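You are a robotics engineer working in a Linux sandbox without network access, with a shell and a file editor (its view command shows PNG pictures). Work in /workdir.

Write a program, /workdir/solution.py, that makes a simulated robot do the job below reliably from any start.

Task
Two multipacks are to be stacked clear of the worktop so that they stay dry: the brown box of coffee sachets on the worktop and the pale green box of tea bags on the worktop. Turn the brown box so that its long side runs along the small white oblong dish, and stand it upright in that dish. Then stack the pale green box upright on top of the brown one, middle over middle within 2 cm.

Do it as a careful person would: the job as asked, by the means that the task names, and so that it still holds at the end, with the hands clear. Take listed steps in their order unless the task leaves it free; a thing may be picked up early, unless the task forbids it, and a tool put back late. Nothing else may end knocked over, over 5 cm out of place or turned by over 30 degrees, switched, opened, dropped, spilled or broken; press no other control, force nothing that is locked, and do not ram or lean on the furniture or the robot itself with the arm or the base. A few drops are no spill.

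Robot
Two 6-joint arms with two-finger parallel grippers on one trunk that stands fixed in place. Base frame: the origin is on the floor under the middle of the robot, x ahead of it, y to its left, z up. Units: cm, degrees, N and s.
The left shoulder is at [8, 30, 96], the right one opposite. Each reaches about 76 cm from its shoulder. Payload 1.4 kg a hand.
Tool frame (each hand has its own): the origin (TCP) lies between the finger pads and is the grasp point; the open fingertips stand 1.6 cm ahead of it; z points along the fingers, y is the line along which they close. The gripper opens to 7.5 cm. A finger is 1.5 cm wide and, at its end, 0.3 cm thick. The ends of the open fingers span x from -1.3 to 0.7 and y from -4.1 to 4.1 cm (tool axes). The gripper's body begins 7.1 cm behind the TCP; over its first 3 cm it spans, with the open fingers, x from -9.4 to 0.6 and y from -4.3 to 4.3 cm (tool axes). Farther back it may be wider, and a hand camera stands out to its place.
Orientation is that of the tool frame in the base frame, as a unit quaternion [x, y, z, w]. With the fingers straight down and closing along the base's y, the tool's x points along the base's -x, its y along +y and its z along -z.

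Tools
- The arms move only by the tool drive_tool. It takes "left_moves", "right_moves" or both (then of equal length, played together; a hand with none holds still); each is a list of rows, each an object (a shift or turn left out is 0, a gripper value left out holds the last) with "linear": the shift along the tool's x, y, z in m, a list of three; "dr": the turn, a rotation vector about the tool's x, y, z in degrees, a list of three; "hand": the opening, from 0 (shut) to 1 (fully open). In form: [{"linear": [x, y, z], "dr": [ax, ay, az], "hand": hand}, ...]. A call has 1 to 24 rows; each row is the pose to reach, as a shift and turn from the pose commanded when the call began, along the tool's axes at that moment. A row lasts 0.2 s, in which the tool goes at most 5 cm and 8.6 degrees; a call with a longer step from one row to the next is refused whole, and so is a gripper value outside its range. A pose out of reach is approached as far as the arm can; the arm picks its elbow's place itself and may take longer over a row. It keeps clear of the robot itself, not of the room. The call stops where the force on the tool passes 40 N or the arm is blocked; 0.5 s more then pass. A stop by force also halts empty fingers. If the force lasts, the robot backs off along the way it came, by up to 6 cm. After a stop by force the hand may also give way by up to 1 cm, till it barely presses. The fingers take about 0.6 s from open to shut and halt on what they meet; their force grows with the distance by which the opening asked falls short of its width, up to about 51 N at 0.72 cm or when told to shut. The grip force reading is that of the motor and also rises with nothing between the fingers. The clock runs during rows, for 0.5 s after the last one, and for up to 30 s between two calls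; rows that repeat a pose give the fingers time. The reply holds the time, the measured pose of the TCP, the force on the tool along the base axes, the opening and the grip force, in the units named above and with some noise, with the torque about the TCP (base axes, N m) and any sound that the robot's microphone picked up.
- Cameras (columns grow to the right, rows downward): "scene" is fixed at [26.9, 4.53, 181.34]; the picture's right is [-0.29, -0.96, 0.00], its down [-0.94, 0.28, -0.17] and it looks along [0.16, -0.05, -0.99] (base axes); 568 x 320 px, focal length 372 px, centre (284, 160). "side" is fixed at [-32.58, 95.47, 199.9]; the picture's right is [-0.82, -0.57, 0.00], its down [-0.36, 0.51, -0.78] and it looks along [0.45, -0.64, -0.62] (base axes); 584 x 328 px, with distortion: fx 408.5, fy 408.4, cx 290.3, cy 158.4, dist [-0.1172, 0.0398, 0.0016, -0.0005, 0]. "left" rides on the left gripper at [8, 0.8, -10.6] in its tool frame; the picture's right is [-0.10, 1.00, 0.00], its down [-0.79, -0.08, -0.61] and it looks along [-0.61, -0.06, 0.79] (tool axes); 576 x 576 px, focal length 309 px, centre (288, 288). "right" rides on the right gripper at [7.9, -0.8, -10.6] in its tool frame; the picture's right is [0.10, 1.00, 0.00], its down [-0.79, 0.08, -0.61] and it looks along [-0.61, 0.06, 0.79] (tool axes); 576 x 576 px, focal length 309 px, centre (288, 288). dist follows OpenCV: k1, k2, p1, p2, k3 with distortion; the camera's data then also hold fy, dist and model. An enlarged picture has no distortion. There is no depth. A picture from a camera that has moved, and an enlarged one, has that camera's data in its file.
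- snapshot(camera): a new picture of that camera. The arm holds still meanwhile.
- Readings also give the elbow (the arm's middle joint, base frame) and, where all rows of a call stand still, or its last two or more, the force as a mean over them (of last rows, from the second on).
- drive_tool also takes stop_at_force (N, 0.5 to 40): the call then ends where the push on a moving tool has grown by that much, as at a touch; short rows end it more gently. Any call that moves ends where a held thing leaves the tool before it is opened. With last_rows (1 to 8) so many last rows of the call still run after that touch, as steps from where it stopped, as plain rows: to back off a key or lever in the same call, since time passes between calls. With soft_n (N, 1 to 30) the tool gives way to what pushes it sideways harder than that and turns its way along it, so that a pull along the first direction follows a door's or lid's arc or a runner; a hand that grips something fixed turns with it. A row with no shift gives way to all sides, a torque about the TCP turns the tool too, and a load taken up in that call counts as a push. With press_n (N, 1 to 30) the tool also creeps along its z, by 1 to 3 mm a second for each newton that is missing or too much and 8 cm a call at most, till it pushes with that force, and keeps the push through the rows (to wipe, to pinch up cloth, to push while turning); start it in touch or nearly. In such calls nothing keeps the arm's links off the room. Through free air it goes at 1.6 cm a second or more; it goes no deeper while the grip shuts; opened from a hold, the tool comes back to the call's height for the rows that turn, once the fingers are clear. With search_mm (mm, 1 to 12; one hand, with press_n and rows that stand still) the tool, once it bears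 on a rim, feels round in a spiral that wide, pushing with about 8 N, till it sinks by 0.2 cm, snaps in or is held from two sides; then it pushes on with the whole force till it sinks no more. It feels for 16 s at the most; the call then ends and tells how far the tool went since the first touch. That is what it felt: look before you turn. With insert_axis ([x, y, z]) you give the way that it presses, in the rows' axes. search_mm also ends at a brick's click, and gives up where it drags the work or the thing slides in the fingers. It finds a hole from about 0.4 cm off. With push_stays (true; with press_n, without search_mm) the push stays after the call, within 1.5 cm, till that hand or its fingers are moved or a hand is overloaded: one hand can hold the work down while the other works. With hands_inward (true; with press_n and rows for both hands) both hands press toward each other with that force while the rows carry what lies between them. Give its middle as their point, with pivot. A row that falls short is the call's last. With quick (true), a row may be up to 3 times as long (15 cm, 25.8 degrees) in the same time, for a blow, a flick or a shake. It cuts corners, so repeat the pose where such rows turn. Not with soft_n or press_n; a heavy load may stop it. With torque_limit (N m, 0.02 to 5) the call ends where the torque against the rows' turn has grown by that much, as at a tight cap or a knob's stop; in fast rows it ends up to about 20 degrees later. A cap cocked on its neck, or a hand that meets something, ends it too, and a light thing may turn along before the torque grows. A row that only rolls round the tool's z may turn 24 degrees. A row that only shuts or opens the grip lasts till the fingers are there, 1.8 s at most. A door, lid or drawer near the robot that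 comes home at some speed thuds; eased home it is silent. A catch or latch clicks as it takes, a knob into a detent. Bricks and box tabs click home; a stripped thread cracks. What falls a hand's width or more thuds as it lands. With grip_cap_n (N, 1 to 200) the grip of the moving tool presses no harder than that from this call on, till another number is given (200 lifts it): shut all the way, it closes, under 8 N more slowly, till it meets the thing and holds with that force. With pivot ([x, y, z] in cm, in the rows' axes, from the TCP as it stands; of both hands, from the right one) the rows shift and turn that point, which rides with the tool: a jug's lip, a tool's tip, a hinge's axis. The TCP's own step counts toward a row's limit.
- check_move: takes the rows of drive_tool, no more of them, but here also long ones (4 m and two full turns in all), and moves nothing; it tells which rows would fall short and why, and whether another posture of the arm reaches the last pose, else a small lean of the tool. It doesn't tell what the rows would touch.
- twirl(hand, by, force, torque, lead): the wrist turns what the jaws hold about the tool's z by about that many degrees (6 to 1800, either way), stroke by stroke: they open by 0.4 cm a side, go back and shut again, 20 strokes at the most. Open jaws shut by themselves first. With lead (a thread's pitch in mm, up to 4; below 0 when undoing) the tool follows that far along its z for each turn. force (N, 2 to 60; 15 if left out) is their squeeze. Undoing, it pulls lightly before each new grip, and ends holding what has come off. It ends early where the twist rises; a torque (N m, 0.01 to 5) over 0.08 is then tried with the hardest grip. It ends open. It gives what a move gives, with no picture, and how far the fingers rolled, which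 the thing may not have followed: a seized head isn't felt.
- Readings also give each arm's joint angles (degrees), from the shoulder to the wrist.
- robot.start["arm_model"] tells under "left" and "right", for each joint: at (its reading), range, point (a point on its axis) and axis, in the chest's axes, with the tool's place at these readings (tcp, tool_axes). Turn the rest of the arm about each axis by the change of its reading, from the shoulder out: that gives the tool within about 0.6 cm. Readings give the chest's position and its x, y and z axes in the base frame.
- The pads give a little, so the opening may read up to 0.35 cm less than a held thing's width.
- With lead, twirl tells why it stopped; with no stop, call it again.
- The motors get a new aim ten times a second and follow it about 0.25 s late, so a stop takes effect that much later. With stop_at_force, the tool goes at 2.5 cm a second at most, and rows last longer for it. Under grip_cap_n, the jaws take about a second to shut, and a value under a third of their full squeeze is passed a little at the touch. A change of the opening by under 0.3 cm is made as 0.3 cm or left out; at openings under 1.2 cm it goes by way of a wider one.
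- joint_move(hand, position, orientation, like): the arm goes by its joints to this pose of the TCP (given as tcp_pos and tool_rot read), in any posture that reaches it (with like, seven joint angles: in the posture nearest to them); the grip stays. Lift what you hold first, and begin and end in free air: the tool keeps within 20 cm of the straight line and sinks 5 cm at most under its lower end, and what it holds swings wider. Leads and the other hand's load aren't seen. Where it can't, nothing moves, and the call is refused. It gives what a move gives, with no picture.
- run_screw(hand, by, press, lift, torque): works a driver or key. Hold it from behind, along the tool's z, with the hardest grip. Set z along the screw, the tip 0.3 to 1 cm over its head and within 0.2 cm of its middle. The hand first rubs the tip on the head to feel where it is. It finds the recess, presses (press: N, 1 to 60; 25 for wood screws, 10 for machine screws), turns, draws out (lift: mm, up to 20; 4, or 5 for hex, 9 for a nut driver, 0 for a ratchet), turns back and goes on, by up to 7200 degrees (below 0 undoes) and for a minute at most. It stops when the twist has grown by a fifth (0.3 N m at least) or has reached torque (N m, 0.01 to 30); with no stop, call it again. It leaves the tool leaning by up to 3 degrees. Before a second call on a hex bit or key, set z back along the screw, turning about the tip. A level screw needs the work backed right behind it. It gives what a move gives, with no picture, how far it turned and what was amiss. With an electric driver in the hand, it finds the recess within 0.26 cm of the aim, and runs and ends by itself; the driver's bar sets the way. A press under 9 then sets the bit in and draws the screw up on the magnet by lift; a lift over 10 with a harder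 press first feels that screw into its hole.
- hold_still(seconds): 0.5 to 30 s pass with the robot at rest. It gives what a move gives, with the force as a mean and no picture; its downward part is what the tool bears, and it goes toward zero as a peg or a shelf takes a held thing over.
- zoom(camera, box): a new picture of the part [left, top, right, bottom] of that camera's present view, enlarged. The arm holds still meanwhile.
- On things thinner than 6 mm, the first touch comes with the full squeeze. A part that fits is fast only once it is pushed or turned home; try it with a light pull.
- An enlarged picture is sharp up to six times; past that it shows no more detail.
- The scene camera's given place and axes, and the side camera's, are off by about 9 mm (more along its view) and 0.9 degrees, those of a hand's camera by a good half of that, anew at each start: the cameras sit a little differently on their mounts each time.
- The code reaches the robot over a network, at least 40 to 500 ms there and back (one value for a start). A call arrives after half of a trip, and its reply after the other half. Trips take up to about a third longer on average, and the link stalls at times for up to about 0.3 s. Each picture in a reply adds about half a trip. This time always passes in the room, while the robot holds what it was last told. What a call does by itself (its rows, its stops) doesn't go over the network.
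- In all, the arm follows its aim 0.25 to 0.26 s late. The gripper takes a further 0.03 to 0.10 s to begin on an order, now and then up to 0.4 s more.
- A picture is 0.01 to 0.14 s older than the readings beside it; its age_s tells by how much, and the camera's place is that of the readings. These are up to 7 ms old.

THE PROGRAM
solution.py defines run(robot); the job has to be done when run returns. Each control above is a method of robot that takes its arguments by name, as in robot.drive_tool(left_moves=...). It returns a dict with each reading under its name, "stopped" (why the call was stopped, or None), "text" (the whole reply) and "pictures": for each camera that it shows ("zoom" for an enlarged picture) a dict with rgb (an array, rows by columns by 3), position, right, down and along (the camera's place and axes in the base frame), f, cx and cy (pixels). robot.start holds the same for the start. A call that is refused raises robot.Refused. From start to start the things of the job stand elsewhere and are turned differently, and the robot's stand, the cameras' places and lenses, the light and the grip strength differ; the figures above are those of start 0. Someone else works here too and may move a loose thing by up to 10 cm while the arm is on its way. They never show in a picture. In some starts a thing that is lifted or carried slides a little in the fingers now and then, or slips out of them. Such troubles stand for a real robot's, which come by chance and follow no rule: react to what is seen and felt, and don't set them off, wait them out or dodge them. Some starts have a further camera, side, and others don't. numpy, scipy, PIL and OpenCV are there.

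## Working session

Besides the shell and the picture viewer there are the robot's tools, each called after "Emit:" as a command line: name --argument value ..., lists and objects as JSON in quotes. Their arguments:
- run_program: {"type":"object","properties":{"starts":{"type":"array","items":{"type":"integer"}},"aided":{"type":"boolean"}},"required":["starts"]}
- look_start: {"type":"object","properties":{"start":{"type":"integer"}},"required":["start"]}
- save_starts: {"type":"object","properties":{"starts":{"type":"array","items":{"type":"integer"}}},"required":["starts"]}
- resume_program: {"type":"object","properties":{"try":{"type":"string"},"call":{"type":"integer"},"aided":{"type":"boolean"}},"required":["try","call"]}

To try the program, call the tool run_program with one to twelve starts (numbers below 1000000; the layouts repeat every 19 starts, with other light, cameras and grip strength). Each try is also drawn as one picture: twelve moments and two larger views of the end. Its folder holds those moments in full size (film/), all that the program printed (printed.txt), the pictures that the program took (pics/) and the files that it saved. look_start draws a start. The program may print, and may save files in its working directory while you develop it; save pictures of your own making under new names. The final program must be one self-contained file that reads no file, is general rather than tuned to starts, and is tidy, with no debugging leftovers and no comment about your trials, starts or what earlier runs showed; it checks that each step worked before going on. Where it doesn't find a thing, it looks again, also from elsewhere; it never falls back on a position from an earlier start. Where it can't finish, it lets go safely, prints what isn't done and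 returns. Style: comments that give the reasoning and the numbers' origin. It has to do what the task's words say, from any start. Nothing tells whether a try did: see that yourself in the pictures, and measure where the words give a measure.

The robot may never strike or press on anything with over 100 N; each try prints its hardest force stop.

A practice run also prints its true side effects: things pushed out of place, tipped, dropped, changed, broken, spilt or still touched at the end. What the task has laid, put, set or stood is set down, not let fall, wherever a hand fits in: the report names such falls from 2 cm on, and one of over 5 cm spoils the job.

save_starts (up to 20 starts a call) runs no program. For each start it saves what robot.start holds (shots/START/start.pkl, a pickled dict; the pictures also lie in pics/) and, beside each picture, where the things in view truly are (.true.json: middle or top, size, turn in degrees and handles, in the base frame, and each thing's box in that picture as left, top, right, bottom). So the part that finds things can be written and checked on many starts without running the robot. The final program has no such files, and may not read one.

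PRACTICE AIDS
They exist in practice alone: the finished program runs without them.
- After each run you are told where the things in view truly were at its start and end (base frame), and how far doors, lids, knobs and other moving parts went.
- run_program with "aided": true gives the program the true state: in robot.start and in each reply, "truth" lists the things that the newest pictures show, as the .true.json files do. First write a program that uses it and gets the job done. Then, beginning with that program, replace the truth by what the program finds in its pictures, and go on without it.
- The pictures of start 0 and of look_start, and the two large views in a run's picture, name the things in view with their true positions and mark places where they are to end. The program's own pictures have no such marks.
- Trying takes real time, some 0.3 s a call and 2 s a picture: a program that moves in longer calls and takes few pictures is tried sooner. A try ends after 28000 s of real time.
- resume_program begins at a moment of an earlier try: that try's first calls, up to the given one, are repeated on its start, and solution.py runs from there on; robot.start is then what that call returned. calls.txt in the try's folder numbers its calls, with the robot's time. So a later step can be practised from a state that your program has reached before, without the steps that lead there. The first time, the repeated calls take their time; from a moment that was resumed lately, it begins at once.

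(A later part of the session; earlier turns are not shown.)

```bash
cd /workdir/dev; cat p2_plan.py
```

```text
# ---------------------------------------------------------------- planning

STAND_OFF = 10.0        # fingertips 3 cm short of a box that they are about to grip
HOVER = 3.0             # a carried box's foot over its goal: clears the 1.2 cm rim
MIN_MARGIN = 5.0        # joint room kept for the corrections that the cameras ask for
REGRIP_COST = 4.0       # an extra move weighs as much as a tight one
OUTLINE = np.array([(x, y, z) for x in (-0.5, 0, 0.5) for y in (-0.5, 0.5)
                    for z in (0, 0.5, 1)])


class Planner:
    """Chooses grips, paths and viewpoints among the things as they were last seen."""

    def __init__(self, arms, things, spots):
        self.arms, self.things, self.spots = arms, things, spots
        # Only the floor plan round the robot and the spots where things have stood is known
        # to be free; walls and the kettle lie outside it.
        corners = list(spots)
        for arm in arms:
            corners += [*arm.balls(arm.home)[0][0, :, :2], arm.base[:2] * [-2, 1.4]]
        self.hull = ConvexHull(corners).equations

    def other(self, arm):
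        return next(a for a in self.arms if a is not arm)

    def room(self, arm, poses, skip=(), load=None, rival=None):
        """The least free distance along `poses`, for the arm and a load (name, pose in the tool)."""
        centres, radii = arm.balls(poses)
        outside = (centres[..., :2] @ self.hull[:, :2].T + self.hull[:, 2]).max(-1)
        # 12 cm round the things is free of anything tall; the trunk reaches to x = 12.
        rooms = [12 - outside - radii, centres[..., 2] - radii - WORKTOP + 1,
                 CEILING + 4 - centres[..., 2] - radii, centres[:, :len(arm.HAND), 0] - 14]
        if load:
            outline = apply(poses @ load[1], OUTLINE * SIZE[load[0]])
            centres = np.concatenate([centres, outline], 1)
            radii = np.concatenate([radii, np.full(len(OUTLINE), -1.0)])
            skip = (*skip, load[0])
        rooms += [box_distance(centres, T, SIZE[name]) - radii
                  for name, T in self.things.items() if name not in skip]
        if rival is not None:
            theirs, their_radii = self.other(arm).balls(rival)
            theirs, their_radii = theirs.reshape(-1, 3), np.tile(their_radii, len(theirs))
            mine = centres.reshape(-1, 3)
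            squares = (mine ** 2).sum(1)[:, None] + (theirs ** 2).sum(1) - 2 * mine @ theirs.T
            rooms.append((np.sqrt(np.maximum(squares, 0)) - their_radii).min(1)
                         - np.tile(radii, len(centres)))
        return min(r.min() for r in rooms)

    def best_way(self, arm, ways, enough=3.5, **obstacles):
        """The first way with room and reach to spare, or else the roomiest: (room, way)."""
        best = (-np.inf, None)
        for way in ways:
            poses = sampled(way)
            margins = arm.margin(poses)
            if margins.min() < min(2.0, margins[0] - 0.5):
                continue
            room = self.room(arm, poses, **obstacles)
            if room >= min(enough, self.room(arm, poses[[0, -1]], **obstacles) - 0.3):
                return room, way
            best = max(best, (room, way), key=lambda option: option[0])
        return best

    def free_way(self, arm, start, end):
        """A way for the empty hand: straight, or by way of higher and nearer poses."""
        rest = lookout(arm)
        escapes = [[[], [raised(backed(T, 3), 4)], [raised(backed(T, 3), 10)], [raised(T, 16)],
                    [backed(T, 8)]] for T in (start, end)]
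        options = [[start, *a, *via, *b, end] for via in ([], [rest], [raised(rest, 6)])
                   for a in escapes[0] for b in escapes[1]]
        options.sort(key=lambda way: sum(gap(A, B)[0] + 3 for A, B in zip(way, way[1:])))
        room, way = self.best_way(arm, options, rival=self.other(arm).reading)
        if room < 0.5:
            raise Trouble(f"no free way for the {arm.name} hand")
        return way

    def carry_way(self, arm, name, grip, start, end, rival=None):
        """Tool poses that take the gripped box from `start` to `end`, as low as is safe."""
        over_all = WORKTOP + 1 + BOX_HEIGHT + HOVER
        ways = []
        for height in (max(start[2, 3], end[2, 3]), max(over_all, end[2, 3])):
            for leave, arrive in ((0.6, 1), (0.4, 1), (0.2, 1), (0, 1), (0.3, 0.7)):
                middle = between(start, end, (leave, arrive))
                middle[:, 2, 3] = height
                ways.append([T @ grip for T in (start, *middle, end)])
        return self.best_way(arm, ways, load=(name, inverse(grip)), rival=rival)

    def grips(self):
        """Tool poses in a box's frame, each with a cost.

        Only the 4.5 cm side fits the jaws. A grip over the middle takes no twist from the
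        weight, and 3.5 cm under the top leaves some hold after a slide. A flat hand has to
        grip higher, as its camera hangs under it.
        """
        for heading, tilt, short in itertools.product((0, 180), range(-20, 90, 5), (0, 1.5)):
            height = np.interp(tilt, (65, 80), (9.5, 11.0))
            grip = upright((0, 0, 0), heading) @ pose((-short, 0, height), hand_axes(0, tilt))
            yield grip, abs(tilt - 50) / 30 + short / 2

    def reach_cost(self, arm, name, tool, clear):
        """What it costs to hold the box at `tool` and to be `clear` of it; infinite if impossible."""
        poses = np.array([tool, *between(tool, clear, (0.5, 1)), raised(tool, HOVER)])
        margin = arm.margin(poses).min()
        if margin < MIN_MARGIN:
            return np.inf
        room = self.room(arm, poses, skip=(name,))
        return np.inf if room < 1.5 else max(0, 18 - margin) / 8 + max(0, 4.5 - room)

    def retreat(self, arm, name, tool):
        """The best way to leave a box, back along the fingers or more steeply: (cost, pose)."""
        ends = (backed(tool, STAND_OFF), raised(backed(tool, 4), 6), raised(tool, 8))
        return min(((self.reach_cost(arm, name, tool, end) + rank / 5, end)
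                    for rank, end in enumerate(ends)), key=lambda option: option[0])

    def transfers(self, name, source, goals, most=6):
        """The cheapest few ways to move a box to one of `goals` (pose, cost) in one grip."""
        options = []
        for arm, (grip, cost) in itertools.product(self.arms, self.grips()):
            cost += self.reach_cost(arm, name, source @ grip, backed(source @ grip, STAND_OFF))
            if cost == np.inf:
                continue
            margins = arm.margin(np.array([raised(goal @ grip, HOVER) for goal, _ in goals]))
            options += [(cost + extra, margin, arm, grip, goal)
                        for (goal, extra), margin in zip(goals, margins) if margin > MIN_MARGIN]
        options.sort(key=lambda option: option[0] + max(0, 18 - option[1]) / 8)
        found = []
        for cost, _, arm, grip, goal in options:
            cost += self.retreat(arm, name, goal @ grip)[0]
            if cost == np.inf:
                continue
            room, way = self.carry_way(arm, name, grip, raised(source, HOVER), raised(goal, HOVER))
            if room > 1.5:
                found.append(dict(cost=cost + max(0, 3 - room), name=name, arm=arm, grip=grip,
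                                  source=source, goal=goal, way=way))
                if len(found) == most:
                    break
        return sorted(found, key=lambda plan: plan["cost"])

    def goals(self, name):
        """Poses in which the box counts as placed, each with a cost."""
        if name == "brown":
            dish = self.things["dish"]
            return [(dish @ upright(UP * DISH_FLOOR, yaw), 0.0) for yaw in (0, 180)]
        # The task leaves the upper box's turn free; in line with the lower one it stands best.
        brown = self.things["brown"]
        return [(brown @ upright(UP * BOX_HEIGHT, yaw), abs(skew(yaw, 0)) / 12)
                for yaw in range(0, 360, 15)]

    def route(self, name, later):
        """The move to the goal, or the first of two where a new grip on the way is safer.

        The move to the goal is made among the things as the planner `later` has them.
        """
        source, goals = self.things[name], later.goals(name)
        options = [(plan["cost"], dict(plan, final=True))
                   for plan in later.transfers(name, source, goals)[:1]]
        # Where the box stands, the worktop is known to be flat and free, so it is turned there;
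        # only if nothing else works is it also brought part of the way.
        for share in (0, 0.25, 0.5):
            if options and (share or options[0][0] < REGRIP_COST):
                break
            place = source[:3, 3] + share * (goals[0][0][:3, 3] - source[:3, 3]) * [1, 1, 0]
            for yaw in range(-90, 91, 15):
                stop = upright(place, yaw_of(source) + yaw)
                first = self.transfers(name, source, [(stop, abs(yaw) / 200)], most=2)
                second = later.transfers(name, stop, goals, most=2) if first else []
                if second:
                    cost = REGRIP_COST + first[0]["cost"] / 2 + second[0]["cost"]
                    options.append((cost, dict(first[0], final=False)))
        return min(options, key=lambda option: option[0])[1] if options else None

    def next_move(self, brown_is_placed):
        if brown_is_placed:
            plan = self.route("green", self)
        else:
            # In the dish, the brown box may stand just where the hand has to be for the
            # green one. The green one is then turned first, while it can still be reached.
            later = Planner(self.arms, dict(self.things, brown=self.goals("brown")[0][0]),
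                            self.spots)
            plan = self.route("green", later)
            if plan is None or plan["final"]:
                plan = self.route("brown", self)
        if plan is None:
            raise Trouble("no grip reaches both a box and its place")
        return plan

    def viewpoint(self, plan, avoid=()):
        """A pose from which the idle hand's camera watches the box being set down."""
        worker, watcher = plan["arm"], self.other(plan["arm"])
        goal, grip = plan["goal"], plan["grip"]
        ends = [plan["source"] @ grip, goal @ grip]
        swept = np.concatenate([sampled(plan["way"])[::2], ends,
                                [backed(T, STAND_OFF) for T in ends], [worker.reading]])
        # The view should take in the carried box and the whole of what it is set on.
        low = WORKTOP - goal[2, 3]
        marks = apply(goal, np.array([(x, y, z) for x in (-4.5, 4.5) for y in (-3, 3)
                                      for z in (low, 0, HOVER + 6)]))
        aim = marks.mean(0)
        blockers, radii = worker.balls(raised(goal @ grip, HOVER))
        bystanders = [name for name, T in self.things.items()
                      if name != plan["name"] and gap(T, goal)[0] > 5 - low]
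        options = []
        for bearing, distance, slope, glance in itertools.product(
                range(-150, 151, 10), (30, 35, 40, 46), (22, 30, 38, 46, 54), (-15, 0, 15)):
            sight = hand_axes(bearing, 90 - slope)[:, 2]
            eye = aim - distance * sight
            # The picture is free of the fingers from 5 degrees under the tool's z to 29 over it.
            axes = hand_axes(bearing + glance, 90 - slope - 12)
            tool = pose(eye - axes @ Arm.HAND[0, :3], axes)
            corner_on = abs(abs(skew(bearing, yaw_of(goal))) - 60)
            span = 5 + 1.6 * np.ptp(marks[:, 2]) * np.cos(np.radians(slope))
            cost = (abs(distance - max(33, span)) / 10 + abs(slope - 42) / 20 + abs(glance) / 30
                    + corner_on / 60)
            options.append((cost, tool, eye))
        margins = watcher.margin(np.array([tool for _, tool, _ in options]))
        best = (np.inf, None)
        for (cost, tool, eye), margin in sorted(zip(options, margins), key=lambda o: o[0][0]):
            if cost >= best[0]:
                break
            if margin < 8 or any(gap(tool, T)[0] < 8 for T in avoid):
                continue
            hidden = behind_balls(eye, marks, blockers[0], radii)
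            for name in bystanders:
                hidden |= behind_box(eye, marks, self.things[name], SIZE[name] + 2)
            cost += 8 * hidden.mean()
            if cost < best[0]:
                room = self.room(watcher, tool[None], rival=swept)
                if room > 4:
                    best = min(best, (cost + max(0, 8 - room) / 2, tool), key=lambda o: o[0])
        return lookout(watcher) if best[1] is None else best[1]


def lookout(arm, swing=0, tilt=38):
    """The arm's rest: above and beside the worktop, its camera facing the room between the arms."""
    side = np.sign(arm.base[1])
    return pose((36, side * 25, 107), hand_axes(-side * (48 + swing), tilt))


def behind_balls(eye, points, centres, radii):
    """Which points are hidden from the eye by one of the balls."""
    rays = points - eye
    share = np.clip(rays @ (centres - eye).T / (rays ** 2).sum(1)[:, None], 0, 1)
    nearest = eye + share[..., None] * rays[:, None]
    return (np.linalg.norm(nearest - centres, axis=-1) < radii).any(1)


def behind_box(eye, points, T, size):
    """Which points are hidden from the eye by a box that stands at pose T."""
    origin = (eye - T[:3, 3]) @ T[:3, :3] - UP * size[2] / 2
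    rays = (points - eye) @ T[:3, :3] + 1e-9
    near, far = np.sort([(-size / 2 - origin) / rays, (size / 2 - origin) / rays], axis=0)
    enter, leave = near.max(1), far.min(1)
    return (enter < leave) & (enter < 1) & (leave > 0)
```

```bash
cd /workdir/dev; cat p3_vision.py p4_eyes.py
```

```text
# ---------------------------------------------------------------- vision
#
# The cameras are read up to 6 degrees off, which is 3 cm at the things. So the things'
# outlines are fitted to the pictures together with the cameras' own poses: known sizes and
# upright walls pin the cameras down, and what is used afterwards are relative places.

def prism_edges(foot, top, height, spacing=0.6):
    """Points on a convex prism's edges: place, direction and both faces' normals."""
    foot = np.column_stack([foot, np.zeros(len(foot))])
    top = np.column_stack([top, np.full(len(top), height)])
    ahead = np.roll(np.arange(len(foot)), -1)
    walls = np.cross(foot[ahead] - foot, top - foot)
    edges = []
    for i, j in enumerate(ahead):
        edges += [(foot[i], foot[j], walls[i], -UP), (top[i], top[j], walls[i], UP),
                  (foot[j], top[j], walls[i], walls[j])]
    rows = []
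    for a, b, one, other in edges:
        length = np.linalg.norm(b - a)
        count = max(1, round(length / spacing))
        rows += [(a + (k + 0.5) / count * (b - a), (b - a) / length, one, other)
                 for k in range(count)]
    return np.swapaxes(rows, 0, 1)


def oblong(size, radius=0.0, inset=0.0):
    """Corners of an oblong, anticlockwise; rounded ones are cut into three chords."""
    steps = (0, 30, 60, 90) if radius else (0,)
    return np.array([(size[:2] / 2 - radius) * signs + (radius - inset) * turn(UP * angle)[:2, 0]
                     for k, signs in enumerate(((1, 1), (-1, 1), (-1, -1), (1, -1)))
                     for angle in 90 * k + np.array(steps)])


EDGES = {name: prism_edges(oblong(SIZE[name]), oblong(SIZE[name]), BOX_HEIGHT)
         for name in ("brown", "green")}
EDGES["dish"] = prism_edges(oblong(SIZE["dish"], 1.3, 0.15), oblong(SIZE["dish"], 1.3),
                            SIZE["dish"][2])


def ramp(values, zero, one):
    return np.clip((values - zero) / (one - zero), 0, 1)


def colour_maps(rgb):
    """For each thing, how much each pixel looks like it (0 to 1).

    Colours are log ratios to green, which shade leaves alone, taken against the tiles' white.
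    """
    smooth = cv2.GaussianBlur(rgb.astype(np.float32), (0, 0), 0.8) + 4
    light = smooth.mean(-1)
    red, blue = np.moveaxis(np.log(smooth[..., ::2] / smooth[..., 1:2]), -1, 0)
    tiles = ((light > 110) & (smooth.max(-1) < 252) & (np.abs(red - blue) < 0.25)
             & (np.abs(red + blue) < 0.14))
    if tiles.sum() > 500:
        red, blue = red - np.median(red[tiles]), blue - np.median(blue[tiles])
    warmth, greenness = red - blue, -(red + blue) / 2
    redness = red / np.maximum(warmth, 0.01)      # 0 is yellow, 1 is red
    return {
        "brown": (ramp(warmth, 0.15, 0.35) * ramp(redness, 0.1, 0.2) * ramp(redness, 0.85, 0.7)
                  * ramp(light, 9, 14)),
        "green": (ramp(greenness, 0.04, 0.08) * ramp(light, 28, 45)
                  * ramp(-warmth / np.maximum(greenness, 0.01), -1.6, -1.0)
                  * ramp(-warmth / np.maximum(greenness, 0.01), 1.9, 1.4)),
        "dish": (ramp(light, 55, 100) * ramp(warmth, 0.35, 0.25) * ramp(warmth, -0.1, -0.03)
                 * ramp(np.abs(greenness - 0.02), 0.09, 0.06)
                 * (0.5 + 0.5 * ramp(warmth, 0.0, 0.04))),
    }


class Body:
    """A pose to be fitted, with its prior and that prior's spread (x, y, z, turns about them)."""

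    def __init__(self, prior, spread):
        self.pose, self.prior, self.spread = prior, prior, np.array(spread, float)

    def offset(self):
        return np.r_[self.pose[:3, 3] - self.prior[:3, 3],
                     turn_vector(self.pose[:3, :3] @ self.prior[:3, :3].T)]


class View:
    """One picture. Its camera sits at `mount` on `body`; `blockers` are balls on the arms."""

    def __init__(self, name, picture, body, mount, blockers, fingers=None):
        self.name, self.body, self.mount, self.blockers = name, body, mount, blockers
        self.focal = picture["f"]
        self.centre = np.array([picture["cx"], picture["cy"]]) - 0.5
        self.rgb = cv2.GaussianBlur(picture["rgb"].astype(np.float32), (0, 0), 0.6)
        self.maps = colour_maps(picture["rgb"])
        self.open = np.zeros(self.rgb.shape[:2], np.float32)
        self.open[3:-3, 3:-3] = 1
        self.fingers = np.zeros_like(self.open)
        for corners in fingers or ():
            pixels = self.project(apply(inverse(mount), corners))
            cv2.fillConvexPoly(self.fingers, cv2.convexHull(pixels.astype(np.int32)), 1)

    @property
    def camera(self):
        return self.body.pose @ self.mount

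    def project(self, local):
        return self.focal * local[..., :2] / np.maximum(local[..., 2:], 0.5) + self.centre

    def outline(self, name, T, others=(), creases=False):
        """The thing's edge points in view, with their pixels and outward normals there."""
        points, directions, one, other = EDGES[name]
        camera = self.camera
        rays = apply(inverse(T), camera[None, :3, 3]) - points
        facing = ((one * rays).sum(1) > 0).astype(int) + ((other * rays).sum(1) > 0)
        keep = (facing == 1) | ((facing == 2) & (creases and name != "dish"))
        total = (facing == 1).sum()
        points, directions, facing = points[keep], directions[keep], facing[keep]
        to_camera = inverse(camera) @ T
        local = apply(to_camera, points)
        pixels = self.project(local)
        along = self.project(apply(to_camera, points + 0.05 * directions)) - pixels
        normals = along[:, ::-1] * [1, -1] / (np.linalg.norm(along, axis=1)[:, None] + 1e-9)
        middle = self.project(apply(to_camera, UP[None] * SIZE[name][2] / 2))
        normals *= np.sign(((pixels - middle) * normals).sum(1))[:, None]
        world, eye = apply(T, points), camera[:3, 3]
        # The hand's own fingers hide only what lies beyond them.
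        in_hand = np.linalg.norm(T[:3, 3] + 9 * T[:3, 2] - self.body.pose[:3, 3]) < 4
        seen = (local[:, 2] > 3) & ~behind_balls(eye, world, *self.blockers)
        for other_name, other_pose in others:
            seen &= ~behind_box(eye, world, other_pose, SIZE[other_name] + [0.2, 0.2, -0.1])
        return dict(points=points[seen], pixels=pixels[seen], normals=normals[seen], total=total,
                    depths=local[seen, 2], rim=facing[seen] == 1, in_hand=in_hand)

    def clear(self, outline):
        """Where in the picture a thing could show."""
        return self.open if outline["in_hand"] else self.open * (1 - self.fingers)


def lookup(image, pixels):
    """The image's values at (..., 2) pixel places, zero outside it."""
    flat = pixels.reshape(len(pixels), -1, 2).astype(np.float32)
    values = cv2.remap(image, flat, None, cv2.INTER_LINEAR)
    return values.reshape(pixels.shape[:-1] + image.shape[2:])


def best_shift(view, name, T, others, reach, images):
    """Slide the outline over the picture by up to `reach` cm; returns (score, pose).

    The score is how much more the thing's colour shows just inside the outline than outside.
    """
    line = view.outline(name, T, others)
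    if len(line["points"]) < 12:
        return 0.0, T
    scale = view.focal / line["depths"].mean()
    steps = np.arange(-reach, reach + 0.01, 0.4)
    shifts = np.stack(np.meshgrid(steps, steps), -1).reshape(-1, 2)
    pixels, normals = line["pixels"][::2, None] + shifts * scale, line["normals"][::2, None]
    colour, clear = images[line["in_hand"]]
    inside, outside = pixels - 0.4 * scale * normals, pixels + 0.4 * scale * normals
    shown = lookup(clear, inside) * lookup(clear, outside)
    contrast = (lookup(colour, inside) - 0.8 * lookup(colour, outside)) * shown
    scores = contrast.sum(0) / np.maximum(shown.sum(0), 0.3 * line["total"])
    scores *= 1 - 0.1 * (shifts ** 2).sum(1) / reach ** 2
    best = scores.argmax()
    return scores[best], pose(view.camera[:3, :2] @ shifts[best]) @ T


def find_edges(view, name, T, others, reach):
    """Match outline points with edges up to `reach` cm along their normals."""
    line = view.outline(name, T, others, creases=reach < 0.4)
    shown = lookup(view.clear(line), line["pixels"]) > 0.99 if len(line["points"]) else []
    if np.sum(shown) < 12:
        return None
    points, pixels, normals, depths, rim = (line[key][shown] for key in
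                                            ("points", "pixels", "normals", "depths", "rim"))
    scale = view.focal / depths.mean()
    half = int(max(2.5, reach * scale)) + 1
    band = int(np.clip(0.25 * scale, 2, 5))
    offsets = np.arange(-half - band, half + band + 1)
    strips = (pixels[:, None, None] + offsets[:, None, None] * normals[:, None, None]
              + np.array([-0.15, 0, 0.15])[:, None] * scale * normals[:, None, None, ::-1] * [1, -1])
    rgb = lookup(view.rgb, strips).mean(2)
    colour = lookup(view.maps[name], strips).mean(2)
    middle = np.arange(band, len(offsets) - band)
    step = np.linalg.norm(rgb[:, middle + 1] - rgb[:, middle - 1], axis=-1)
    inside = np.mean([colour[:, middle - k] for k in range(1, band + 1)], 0)
    outside = np.mean([colour[:, middle + k] for k in range(1, band + 1)], 0)
    fitting = np.where(rim[:, None], 0.35 * inside + 0.65 * np.maximum(inside - outside, 0),
                       0.5 * inside * outside)
    peaks = (step >= np.roll(step, 1, 1)) & (step > np.roll(step, -1, 1))
    peaks[:, [0, -1]] = False
    peaks &= lookup(view.clear(line), strips[:, middle, 1]) > 0.99
    scores = peaks * fitting * step / (step + 15) * (1 - 0.4 * (offsets[middle] / half) ** 2)
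    best, rows = np.clip(scores.argmax(1), 1, len(middle) - 2), np.arange(len(points))
    before, peak, after = (step[rows, best + k] for k in (-1, 0, 1))
    fraction = np.clip((after - before) / (2 * (2 * peak - before - after) + 1e-6), -0.5, 0.5)
    found = offsets[middle][best] + fraction
    strength = scores[rows, best]
    # An edge is good to about a pixel, and to no better than a millimetre on the thing.
    noise = np.hypot(1.0, 0.1 * view.focal / depths)
    agrees = (strength > 0.1) & (np.abs(found) < 1.3 * noise)
    return dict(view=view, points=points, normals=normals, noise=noise,
                targets=(pixels * normals).sum(1) + found, weights=ramp(strength, 0.05, 0.4),
                support=agrees[rim].sum() / max(1, rim.sum()),
                share=agrees[rim].sum() / line["total"], shown=rim.sum() / line["total"])


def adjust(bodies, matches, tolerance=1.0):
    """Robust least squares for the poses of `bodies`, given (thing's body, edge matches) pairs."""
    slot = {id(body): slice(6 * k, 6 * k + 6) for k, body in enumerate(bodies)}
    stiffness = np.concatenate([body.spread ** -2.0 for body in bodies])
    for _ in range(4):
        normal = np.diag(stiffness)
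        pull = stiffness * np.concatenate([body.offset() for body in bodies])
        for thing, match in matches:
            view, normals = match["view"], match["normals"]
            camera = view.camera
            world = apply(thing.pose, match["points"])
            local = apply(inverse(camera), world)
            miss = ((view.project(local) * normals).sum(1) - match["targets"]) / match["noise"]
            slope = np.column_stack([normals, -(normals * local[:, :2]).sum(1) / local[:, 2]])
            slope = slope @ camera[:3, :3].T * (view.focal / local[:, 2] / match["noise"])[:, None]
            jacobian = np.zeros((len(miss), len(stiffness)))
            for body, sign in ((thing, 1), (view.body, -1)):
                if id(body) in slot:
                    lever = np.radians(np.cross(world - body.pose[:3, 3], slope))
                    jacobian[:, slot[id(body)]] = sign * np.hstack([slope, lever])
            weights = match["weights"] / (1 + (miss / tolerance) ** 2)
            normal += jacobian.T @ (jacobian * weights[:, None])
            pull += jacobian.T @ (miss * weights)
        change = -np.linalg.solve(normal, pull)
        for body in bodies:
            part = change[slot[id(body)]]
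            body.pose = pose(body.pose[:3, 3] + part[:3], turn(part[3:]) @ body.pose[:3, :3])


def refine(view, name, T, others):
    """Fit one thing to one picture from a rough pose; returns (pose, edge matches)."""
    body = Body(T, (2, 2, 2, 4, 4, 8))
    match = None
    for reach, tolerance in ((1.0, 4), (0.7, 2.5), (0.5, 1.5), (0.3, 1), (0.3, None)):
        match = find_edges(view, name, body.pose, others, reach)
        if match is None or tolerance is None:
            break
        adjust([body], [(body, match)], tolerance)
    return body.pose, match


def spot(view, name, guesses, others, reach, tries=3):
    """Look for a thing near the poses `guesses`; returns the fits, best first."""
    colour = cv2.GaussianBlur(view.maps[name], (0, 0), 1.0)
    images = {True: (colour, view.open), False: (colour, view.open * (1 - view.fingers))}
    rough = sorted((best_shift(view, name, T, others, reach, images) for T in guesses),
                   key=lambda option: -option[0])
    fits = [refine(view, name, T, others) for score, T in rough[:tries] if score > 0.2]
    fits = [(T, match) for T, match in fits if match]
    return sorted(fits, key=lambda fit: -fit[1]["support"] - 0.3 * fit[1]["share"])


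def camera_pose(picture):
    axes = np.array([picture["right"], picture["down"], picture["along"]]).T
    return pose(picture["position"], Rotation.from_matrix(axes).as_matrix())


def finger_corners(width):
    """The hand's own fingers and body as convex sets of points in the tool frame."""
    parts = [np.array([(x, y, z) for x in (-9.4, 1) for y in (-8, 8) for z in (-6.6, -9)])]
    for side in (-1, 1):
        parts.append(np.array([(x, side * (width / 2 + y), z) for x, y, z in (
            (1.0, -0.3, 1.9), (-1.4, -0.3, 1.9), (1.0, 0.7, 1.9), (-1.4, 0.7, 1.9),
            (1.0, -0.3, -7), (-7, -0.3, -7), (1.0, 4.2, -7), (-7, 4.2, -7))]))
    return parts


def trusted(match, support=0.6):
    return match is not None and match["support"] >= support and match["share"] >= 0.18


class Eyes:
    """Keeps the poses of the things, and the cameras' errors, up to date."""

    def __init__(self, robot, arms):
        self.robot, self.arms = robot, arms
        self.things = {}
        self.spots = []                 # where things have stood
        self.scene = camera_pose(robot.start["pictures"]["scene"])
        self.known_errors = {}          # by camera, from pictures that showed several things

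    def hand_view(self, arm):
        picture = self.robot.snapshot(camera=arm.name)["pictures"][arm.name]
        # A hand's error is mostly fixed in its tool frame: once measured, it changes by only
        # some millimetres and a degree or so with posture and load.
        known = arm.name in self.known_errors
        body = Body(arm.reading @ self.known_errors.get(arm.name, np.eye(4)),
                    [0.4] * 3 + [1.0] * 3 if known else [0.7] * 3 + [3.0] * 3)
        other = next(a for a in self.arms if a is not arm)
        centres, radii = other.balls(other.tool)
        return View(arm.name, picture, body, inverse(arm.reading) @ camera_pose(picture),
                    (centres[0], radii), finger_corners(arm.width))

    def scene_view(self):
        """The fixed camera's picture, enlarged round the things once they are known."""
        whole = self.robot.start["pictures"]["scene"]
        box = full = np.tile(whole["rgb"].shape[1::-1], 2) * [0, 0, 1, 1]
        if len(self.things) == len(SIZE):
            corners = np.concatenate([T[:3, 3] + OUTLINE * [20, 20, 18] for T in self.things.values()])
            local = apply(inverse(self.scene), corners)
            pixels = whole["f"] * local[:, :2] / local[:, 2:] + [whole["cx"], whole["cy"]]
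            box = np.clip([*pixels.min(0), *pixels.max(0)], 0, np.tile(full[2:], 2))
        if min(box[2:] - box[:2]) < 40:
            box = full
        picture = self.robot.zoom(camera="scene", box=[int(v) for v in box])["pictures"]["zoom"]
        spread = [0.1] * 6 if "scene" in self.known_errors else [0.6] * 3 + [0.6] * 3
        balls = [arm.balls(arm.tool) for arm in self.arms]
        blockers = np.concatenate([c[0] for c, _ in balls]), np.concatenate([r for _, r in balls])
        return View("scene", picture, Body(self.scene, spread), np.eye(4), blockers)

    def others(self, name):
        return [(other, T) for other, T in self.things.items() if other != name]

    def fits_near(self, views, name, T, reach, yaws=(0,)):
        """(pose, matches) from each view that shows the thing near T."""
        guesses = [T @ upright((0, 0, 0), yaw) for yaw in yaws]
        fits = [spot(view, name, guesses, self.others(name), reach)[:1] for view in views]
        return [fit[0] for fit in fits if fit and trusted(fit[0][1])]

    def search(self, views, name):
        """Look for an upright thing all over the worktop in reach; returns (pose, fits) or None."""
        places = np.array([(x, y, WORKTOP) for x in range(24, 85, 6) for y in range(-42, 43, 6)])
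        middle = UP * SIZE[name][2] / 2
        candidates = []
        for view in views:
            # Only places with some of the right colour about them are worth an outline.
            coarse = cv2.blur(view.maps[name] * (1 - view.fingers), (25, 25))
            local = apply(inverse(view.camera), places + middle)
            likely = (local[:, 2] > 8) & (lookup(coarse, view.project(local)) > 0.08)
            guesses = [upright(place, yaw) for place in places[likely] for yaw in range(0, 180, 20)]
            for T, match in spot(view, name, guesses, self.others(name), 3.6, tries=8):
                if trusted(match) and match["share"] > 0.35 and lean_of(T) < 12:
                    candidate = upright([*T[:2, 3], WORKTOP], yaw_of(T))
                    if not any(np.hypot(*(candidate - known)[:2, 3]) < 2
                               and abs(skew(yaw_of(candidate), yaw_of(known))) < 10
                               for known in candidates):
                        candidates.append(candidate)
        best = (0.6, None)
        for T in candidates:
            fits = self.fits_near(views, name, T, 5, yaws=(-10, 0, 10))
            score = sum(match["support"] ** 2 * match["share"] ** 0.5 for _, match in fits)
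            best = max(best, (score, (T, fits)), key=lambda option: option[0])
        return best[1]

    def prior(self, name, T, loose):
        """A standing thing is upright on what carries it; a loose one may hang or lean anyhow."""
        if loose:
            return Body(T, (1.5, 1.5, 1.5, 5, 5, 6))
        level = np.clip(T[2, 3], WORKTOP, WORKTOP + 0.6)       # the hob lies 0.6 cm proud
        if T[2, 3] > WORKTOP + BOX_HEIGHT / 2:
            level = self.things["brown"][2, 3] + BOX_HEIGHT
        if name == "dish":
            return Body(upright([*T[:2, 3], WORKTOP], yaw_of(T)), (1, 1, 0.1, 0.2, 0.2, 5))
        return Body(upright([*T[:2, 3], level], yaw_of(T)), (1, 1, 0.25, 0.3, 0.3, 5))

    def look(self, loose=(), scene=True):
        """Take pictures and fit everything in them.

        Returns the names of the things seen, and of those that are not where they should show.
        """
        views = [self.hand_view(arm) for arm in self.arms] + ([self.scene_view()] if scene else [])
        bodies, matches, missing = {}, [], set()
        for name in ("green", "brown", "dish"):
            T = self.things.get(name)
            fits = [] if T is None else self.fits_near(views, name, T, 2.8)
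            if T is None or self.should_show(views, name, T, fits):
                found = self.search(views, name)
                if found and (not fits or self.evidence(found[1]) > self.evidence(fits) + 0.2):
                    self.things[name], fits = found
                elif not fits:
                    missing.add(name)
            if fits:
                bodies[name] = self.prior(name, self.things[name], name in loose)
                matches += [(bodies[name], match) for _, match in fits]
        unknowns = [*bodies.values(), *(view.body for view in views)]
        for tolerance in (20, 6, 2, 1):
            adjust(unknowns, matches, tolerance)
        for reach in (0.5, 0.3, 0.3):
            self.things.update({name: body.pose for name, body in bodies.items()})
            pairs = [(name, find_edges(view, name, body.pose, self.others(name), reach))
                     for name, body in bodies.items() for view in views]
            pairs = [(name, match) for name, match in pairs if trusted(match, 0.45)]
            adjust(unknowns, [(bodies[name], match) for name, match in pairs])
        self.things.update({name: body.pose for name, body in bodies.items()})
        seen = {name for name, match in pairs if trusted(match)}
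        self.calibrate(views, pairs)
        self.spots += [self.things[name][:2, 3] for name in seen - set(loose)]
        return seen, missing | (set(bodies) - seen)

    @staticmethod
    def evidence(fits):
        return sum(match["support"] ** 2 * match["share"] ** 0.5 for _, match in fits)

    def should_show(self, views, name, T, fits):
        """Whether a hand's camera has a good view of the place without finding the thing there."""
        found = [match["view"] for _, match in fits if match["support"] > 0.72]
        if any(view.name != "scene" for view in found):
            return False
        matches = [find_edges(view, name, T, self.others(name), 0.5) for view in views[:2]]
        return any(match and match["shown"] > 0.55 for match in matches)

    def calibrate(self, views, pairs):
        for view in views:
            count = sum(match["view"] is view and match["share"] > 0.35 for _, match in pairs)
            if view.name == "scene":
                self.scene = view.body.pose
                error = None
            else:
                arm = next(a for a in self.arms if a.name == view.name)
                error = arm.error = inverse(arm.reading) @ view.body.pose
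            if count >= 2:
                self.known_errors[view.name] = error
```

```bash
cd /workdir/dev; cat x_aided.py vis.py t_eyes.py mont.py; ls /workdir/runs
```

```text
import pickle
class Job:
    def __init__(s,robot):
        s.robot=robot; s.arms=[Arm(n,robot.start) for n in('left','right')]; s.things={}; s.log=[]; s.note(robot.start)
        s.spots=[T[:2,3] for T in s.things.values()]
    def note(s,r):
        if 't' in r:
            s.last=r
            for a in s.arms: a.read(r)
        for t in r.get('truth',[]):
            k={'instant coffee box':'brown','lotus tea box':'green','soap dish':'dish'}.get(t['name'])
            if k and 'centre' in t: s.things[k]=upright(t['centre'][:2]+[t['centre'][2]-t['size'][2]/2],t['yaw']); s.__dict__.setdefault('tilt',{})[k]=t['tilt']
    def drive(s,arm,poses,origin,**kw):
        rows=[]
        for T in poses:
            d=inverse(origin)@T; rows.append(dict(linear=list(d[:3,3]/100),dr=list(turn_vector(d[:3,:3]))))
        r=s.robot.drive_tool(**{arm.name+'_moves':rows},**kw); s.note(r)
        if r['stopped']: print('STOP',r['stopped'])
    def follow(s,arm,way,speed=15):
        way=[arm.reading,*way]; poses=[]
        for A,B in zip(way,way[1:]):
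            d,a=gap(A,B); n=int(max(d/(0.2*speed),a/8)*1.57)+1
            poses+=list(between(A,B,(1-np.cos(np.pi*np.arange(1,n+1)/n))/2))
        o=arm.reading
        for i in range(0,len(poses),24): s.drive(arm,poses[i:i+24],o); o=poses[i:i+24][-1]
    def settle(s,arm,T):
        for i in range(3):
            d,a=gap(arm.reading,T)
            if d<0.25 and a<1: break
            s.follow(arm,[T])
        print('  settle',i,np.round(gap(arm.reading,T),2))
    def jaws(s,arm,v,n=3,**kw):
        r=s.robot.drive_tool(**{arm.name+'_moves':[dict(hand=v)]*n},**kw); s.note(r); print('  jaws',v,arm.width,r[arm.name+'_grasp_force'],r['stopped'])
    def shoot(s,tag,held=None,fixed=True):
        e=dict(tag=tag,held=held,pics={},read={k:v for k,v in s.last.items() if k not in('pictures','truth')})
        for c in('left','right'):
            r=s.robot.snapshot(camera=c); s.note(r); e['pics'][c]=r['pictures'][c]
        for c in('scene','side') if fixed else ():
            p=s.robot.start['pictures'].get(c)
            if p is None: continue
            pts=np.concatenate([apply(T,OUTLINE*[16,16,22]) for T in s.things.values()])-p['position']
            uv=np.stack([pts@p['right'],pts@p['down']],1)/(pts@p['along'])[:,None]*p['f']+[p['cx'],p['cy']]
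            h,w=p['rgb'].shape[:2]; b=np.clip([*uv.min(0),*uv.max(0)],0,[w,h,w,h]).astype(int)
            r=s.robot.zoom(camera=c,box=[int(x) for x in b]); s.note(r); e['pics'][c]=r['pictures']['zoom']
        e['things']=dict(s.things); e['tilt']=dict(s.tilt); s.log.append(e)
    def go(s,arm,T):
        s.follow(arm,s.P.free_way(arm,arm.reading,T)[1:])
    def run(s):
        for a in s.arms: s.follow(a,[raised(a.reading,10),lookout(a)])
        s.shoot('survey'); s.spots=[T[:2,3] for T in s.things.values()]; placed=False
        for k in range(5):
            s.P=P=Planner(s.arms,s.things,s.spots); p=P.next_move(placed); a=p['arm']; o=P.other(a); name=p['name']; G=p['grip']
            print(name,a.name,p['final'],round(p['cost'],1))
            s.go(o,P.viewpoint(p)); T=p['source']@G
            s.go(a,backed(T,STAND_OFF)); s.shoot('pre')
            if gap(s.things[name],p['source'])[0]>1:
                print('MOVED',name,s.things[name][:3,3]-p['source'][:3,3])
                for b in(a,o): s.go(b,lookout(b))
                continue
            s.settle(a,backed(T,STAND_OFF)); s.follow(a,[T],8); s.settle(a,T); s.shoot('at',fixed=False)
            s.jaws(a,0,5,grip_cap_n=30); pass
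            print('  after grip',(s.things[name][:3,3]-p['source'][:3,3]).round(2),s.tilt[name],skew(yaw_of(s.things[name]),yaw_of(p['source'])))
            T=a.reading
            for h in(1.2,1.5,HOVER,HOVER):
                s.follow(a,[raised(T,h)],6); print('    lift',h,(a.reading[:3,3]-T[:3,3]).round(2),round(gap(a.reading,T)[1],1),s.last[a.name+'_contact_force'])
            s.shoot('lift',(a.name,name),fixed=False)
            print('  lifted',(s.things[name][:3,3]-p['source'][:3,3]).round(2),s.tilt[name],a.width)
            s.follow(a,p['way'][1:],10); s.settle(a,p['way'][-1]); s.shoot('hover',(a.name,name))
            goal=min((g for g,_ in P.goals(name)),key=lambda g:gap(g,p['goal'])[1]) if p['final'] else p['goal']
            err=goal[:3,3]+UP*HOVER-s.things[name][:3,3]; dy=skew(yaw_of(goal),yaw_of(s.things[name]))
            print('  hover err',err.round(2),round(dy,1),'tilt',s.tilt[name],a.width,s.last['t'])
            T=pose(a.reading[:3,3]+err-UP*2,turn(UP*dy)@a.reading[:3,:3]); s.follow(a,[T],5); s.settle(a,T); pass
            print('  low',(s.things[name][:3,3]-goal[:3,3]).round(2),s.tilt[name])
            z0=a.reading[2,3]
            for i in range(7):
                s.drive(a,[raised(T,max(a.reading[2,3]-.4,z0-1.6)-T[2,3])],a.reading); print('    dz %.2f'%(a.reading[2,3]-z0),s.last[a.name+'_contact_force'],(s.things[name][:3,3]-goal[:3,3]).round(2),s.tilt[name])
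            s.shoot('down',(a.name,name),fixed=False)
            s.jaws(a,1,3); s.follow(a,[P.retreat(a,name,a.reading)[1]],6); s.shoot('left',fixed=True)
            print('  end',(s.things[name][:3,3]-goal[:3,3]).round(2),s.tilt[name],skew(yaw_of(goal),yaw_of(s.things[name])))
            for b in(a,o): s.go(b,lookout(b))
            if p['final']:
                if placed: break
                placed=True
        s.shoot('end')
def run(robot):
    j=Job(robot)
    try: j.run()
    finally: pickle.dump((robot.start,j.log),open('log.pkl','wb'))
import pickle,sys,time,os
for f in('p1_geom','p2_plan','p3_vision','p4_eyes'): exec(compile(open(f'/workdir/dev/{f}.py').read(),f,'exec'))
from mont import mont
np.set_printoptions(precision=1,suppress=True,linewidth=200)
def views_of(st,e):
    arms={n:Arm(n,st) for n in('left','right')}
    for a in arms.values(): a.read(e['read'])
    out=[]
    for c,p in e['pics'].items():
        bl=[a.balls(a.reading) for n,a in arms.items() if n!=c]
        bl=(np.concatenate([b[0][0] for b in bl]),np.concatenate([b[1] for b in bl]))
        if c in arms: v=View(c,p,Body(arms[c].reading,(.8,.8,.8,3,3,3)),inverse(arms[c].reading)@camera_pose(p),bl,finger_corners(arms[c].width))
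        else: v=View(c,p,Body(camera_pose(p),(.6,.6,.9,.7,.7,.7)),np.eye(4),bl)
        v.raw=p['rgb']; out.append(v)
    return arms,out
COL={'brown':(255,0,255),'green':(255,0,0),'dish':(0,120,255)}
def draw(v,things,k=1,fingers=True):
    im=cv2.resize(v.raw,None,fx=k,fy=k,interpolation=cv2.INTER_CUBIC)
    if fingers:
        cs,_=cv2.findContours((v.fingers>0).astype(np.uint8),cv2.RETR_LIST,cv2.CHAIN_APPROX_SIMPLE); cv2.drawContours(im,[c*k for c in cs],-1,(0,200,200),1)
    for n,T in things.items():
        l=v.outline(n,T,[(m,U) for m,U in things.items() if m!=n],True)
        for p in l['pixels']: cv2.circle(im,tuple(int(np.clip(x,-9999,9999)) for x in np.round((p+.5)*k-.5)),1,COL[n],-1)
    return im
from vis import *
class Fake:
    def __init__(s,st): s.start=st
    def snapshot(s,camera): return dict(pictures={camera:s.e['pics'][camera]})
    def zoom(s,camera,box): return dict(pictures={'zoom':s.e['pics'][camera]})
use_scene=int(sys.argv[1]); errs=[]
for d in sys.argv[2:]:
    st,log=pickle.load(open(f'/workdir/runs/{d}/log.pkl','rb'))
    arms=[Arm(n,st) for n in('left','right')]; rb=Fake(st); eyes=Eyes(rb,arms); grip=None; last=None
    for i,e in enumerate(log):
        rb.e=e
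        for a in arms: a.read(e['read'])
        loose=()
        if e['held']:
            a=arms[e['held'][0]=='right']; n=e['held'][1]; loose=(n,)
            if grip is None: grip=inverse(prev[a.name])@eyes.things[n]
            eyes.things[n]=a.tool@grip
        elif last: loose=(last,)
        t=time.time(); seen,missing=eyes.look(loose,scene=use_scene and 'scene' in e['pics']); t=time.time()-t
        prev={a.name:a.tool for a in arms}
        if e['held']: grip=inverse(a.tool)@eyes.things[n]; last=n
        else: grip=None; last=None
        er={k:apply(T,UP[None]*SIZE[k][2]/2)[0]-e['things'][k][:3,3]-UP*SIZE[k][2]/2 for k,T in eyes.things.items()}
        dy={k:skew(yaw_of(T),yaw_of(e['things'][k])) for k,T in eyes.things.items()}
        o=f"{d[9:]} {i:2d} {e['tag']:6s} {t:.1f}s "+''.join(sorted(k[0] for k in seen)).ljust(3)+(' MISSING '+str(missing) if missing else '')
        if loose:
            n=loose[0]; ref='dish' if n=='brown' else 'brown'
            if e['tag'] in('hover','low','down','left') and np.linalg.norm((e['things'][n]-e['things'][ref])[:2,3])<3:
                print(o,n,'rel',er[n]-er[ref],'yaw %.1f'%(dy[n]-dy[ref]),'lean %.1f/%d'%(lean_of(eyes.things[n]),e['tilt'][n])); errs.append(er[n]-er[ref]); continue
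        if e['tag']=='survey' or missing or max(np.abs(v).max() for v in er.values())>1.2 or max(map(abs,dy.values()))>4: print(o,*[f"{k[0]}{v} {dy[k]:.0f}" for k,v in er.items()])
print('rms',np.sqrt((np.array(errs)**2).mean(0))*10,'max',np.abs(errs).max(0)*10)
import sys
from PIL import Image
def mont(files,out='/tmp/a.png',cols=3,w=576,gamma=1.0):
    ims=[Image.open(f).convert('RGB') if isinstance(f,str) else Image.fromarray(f) for f in files]
    ims=[i.resize((w,int(i.height*w/i.width)),Image.LANCZOS) if i.width!=w else i for i in ims]
    rows=[ims[i:i+cols] for i in range(0,len(ims),cols)]
    W=Image.new('RGB',(w*min(cols,len(ims)),sum(max(i.height for i in r) for r in rows)));y=0
    for r in rows:
        for k,i in enumerate(r): W.paste(i,(k*w,y))
        y+=max(i.height for i in r)
    if gamma!=1: W=W.point(lambda v:255*(v/255)**gamma)
    W.save(out)
if __name__=='__main__': mont(sys.argv[3:],cols=int(sys.argv[1]),w=int(sys.argv[2]))
003_start0
004_start0
004_start7
005_start1
005_start2
005_start5
005_start6
```

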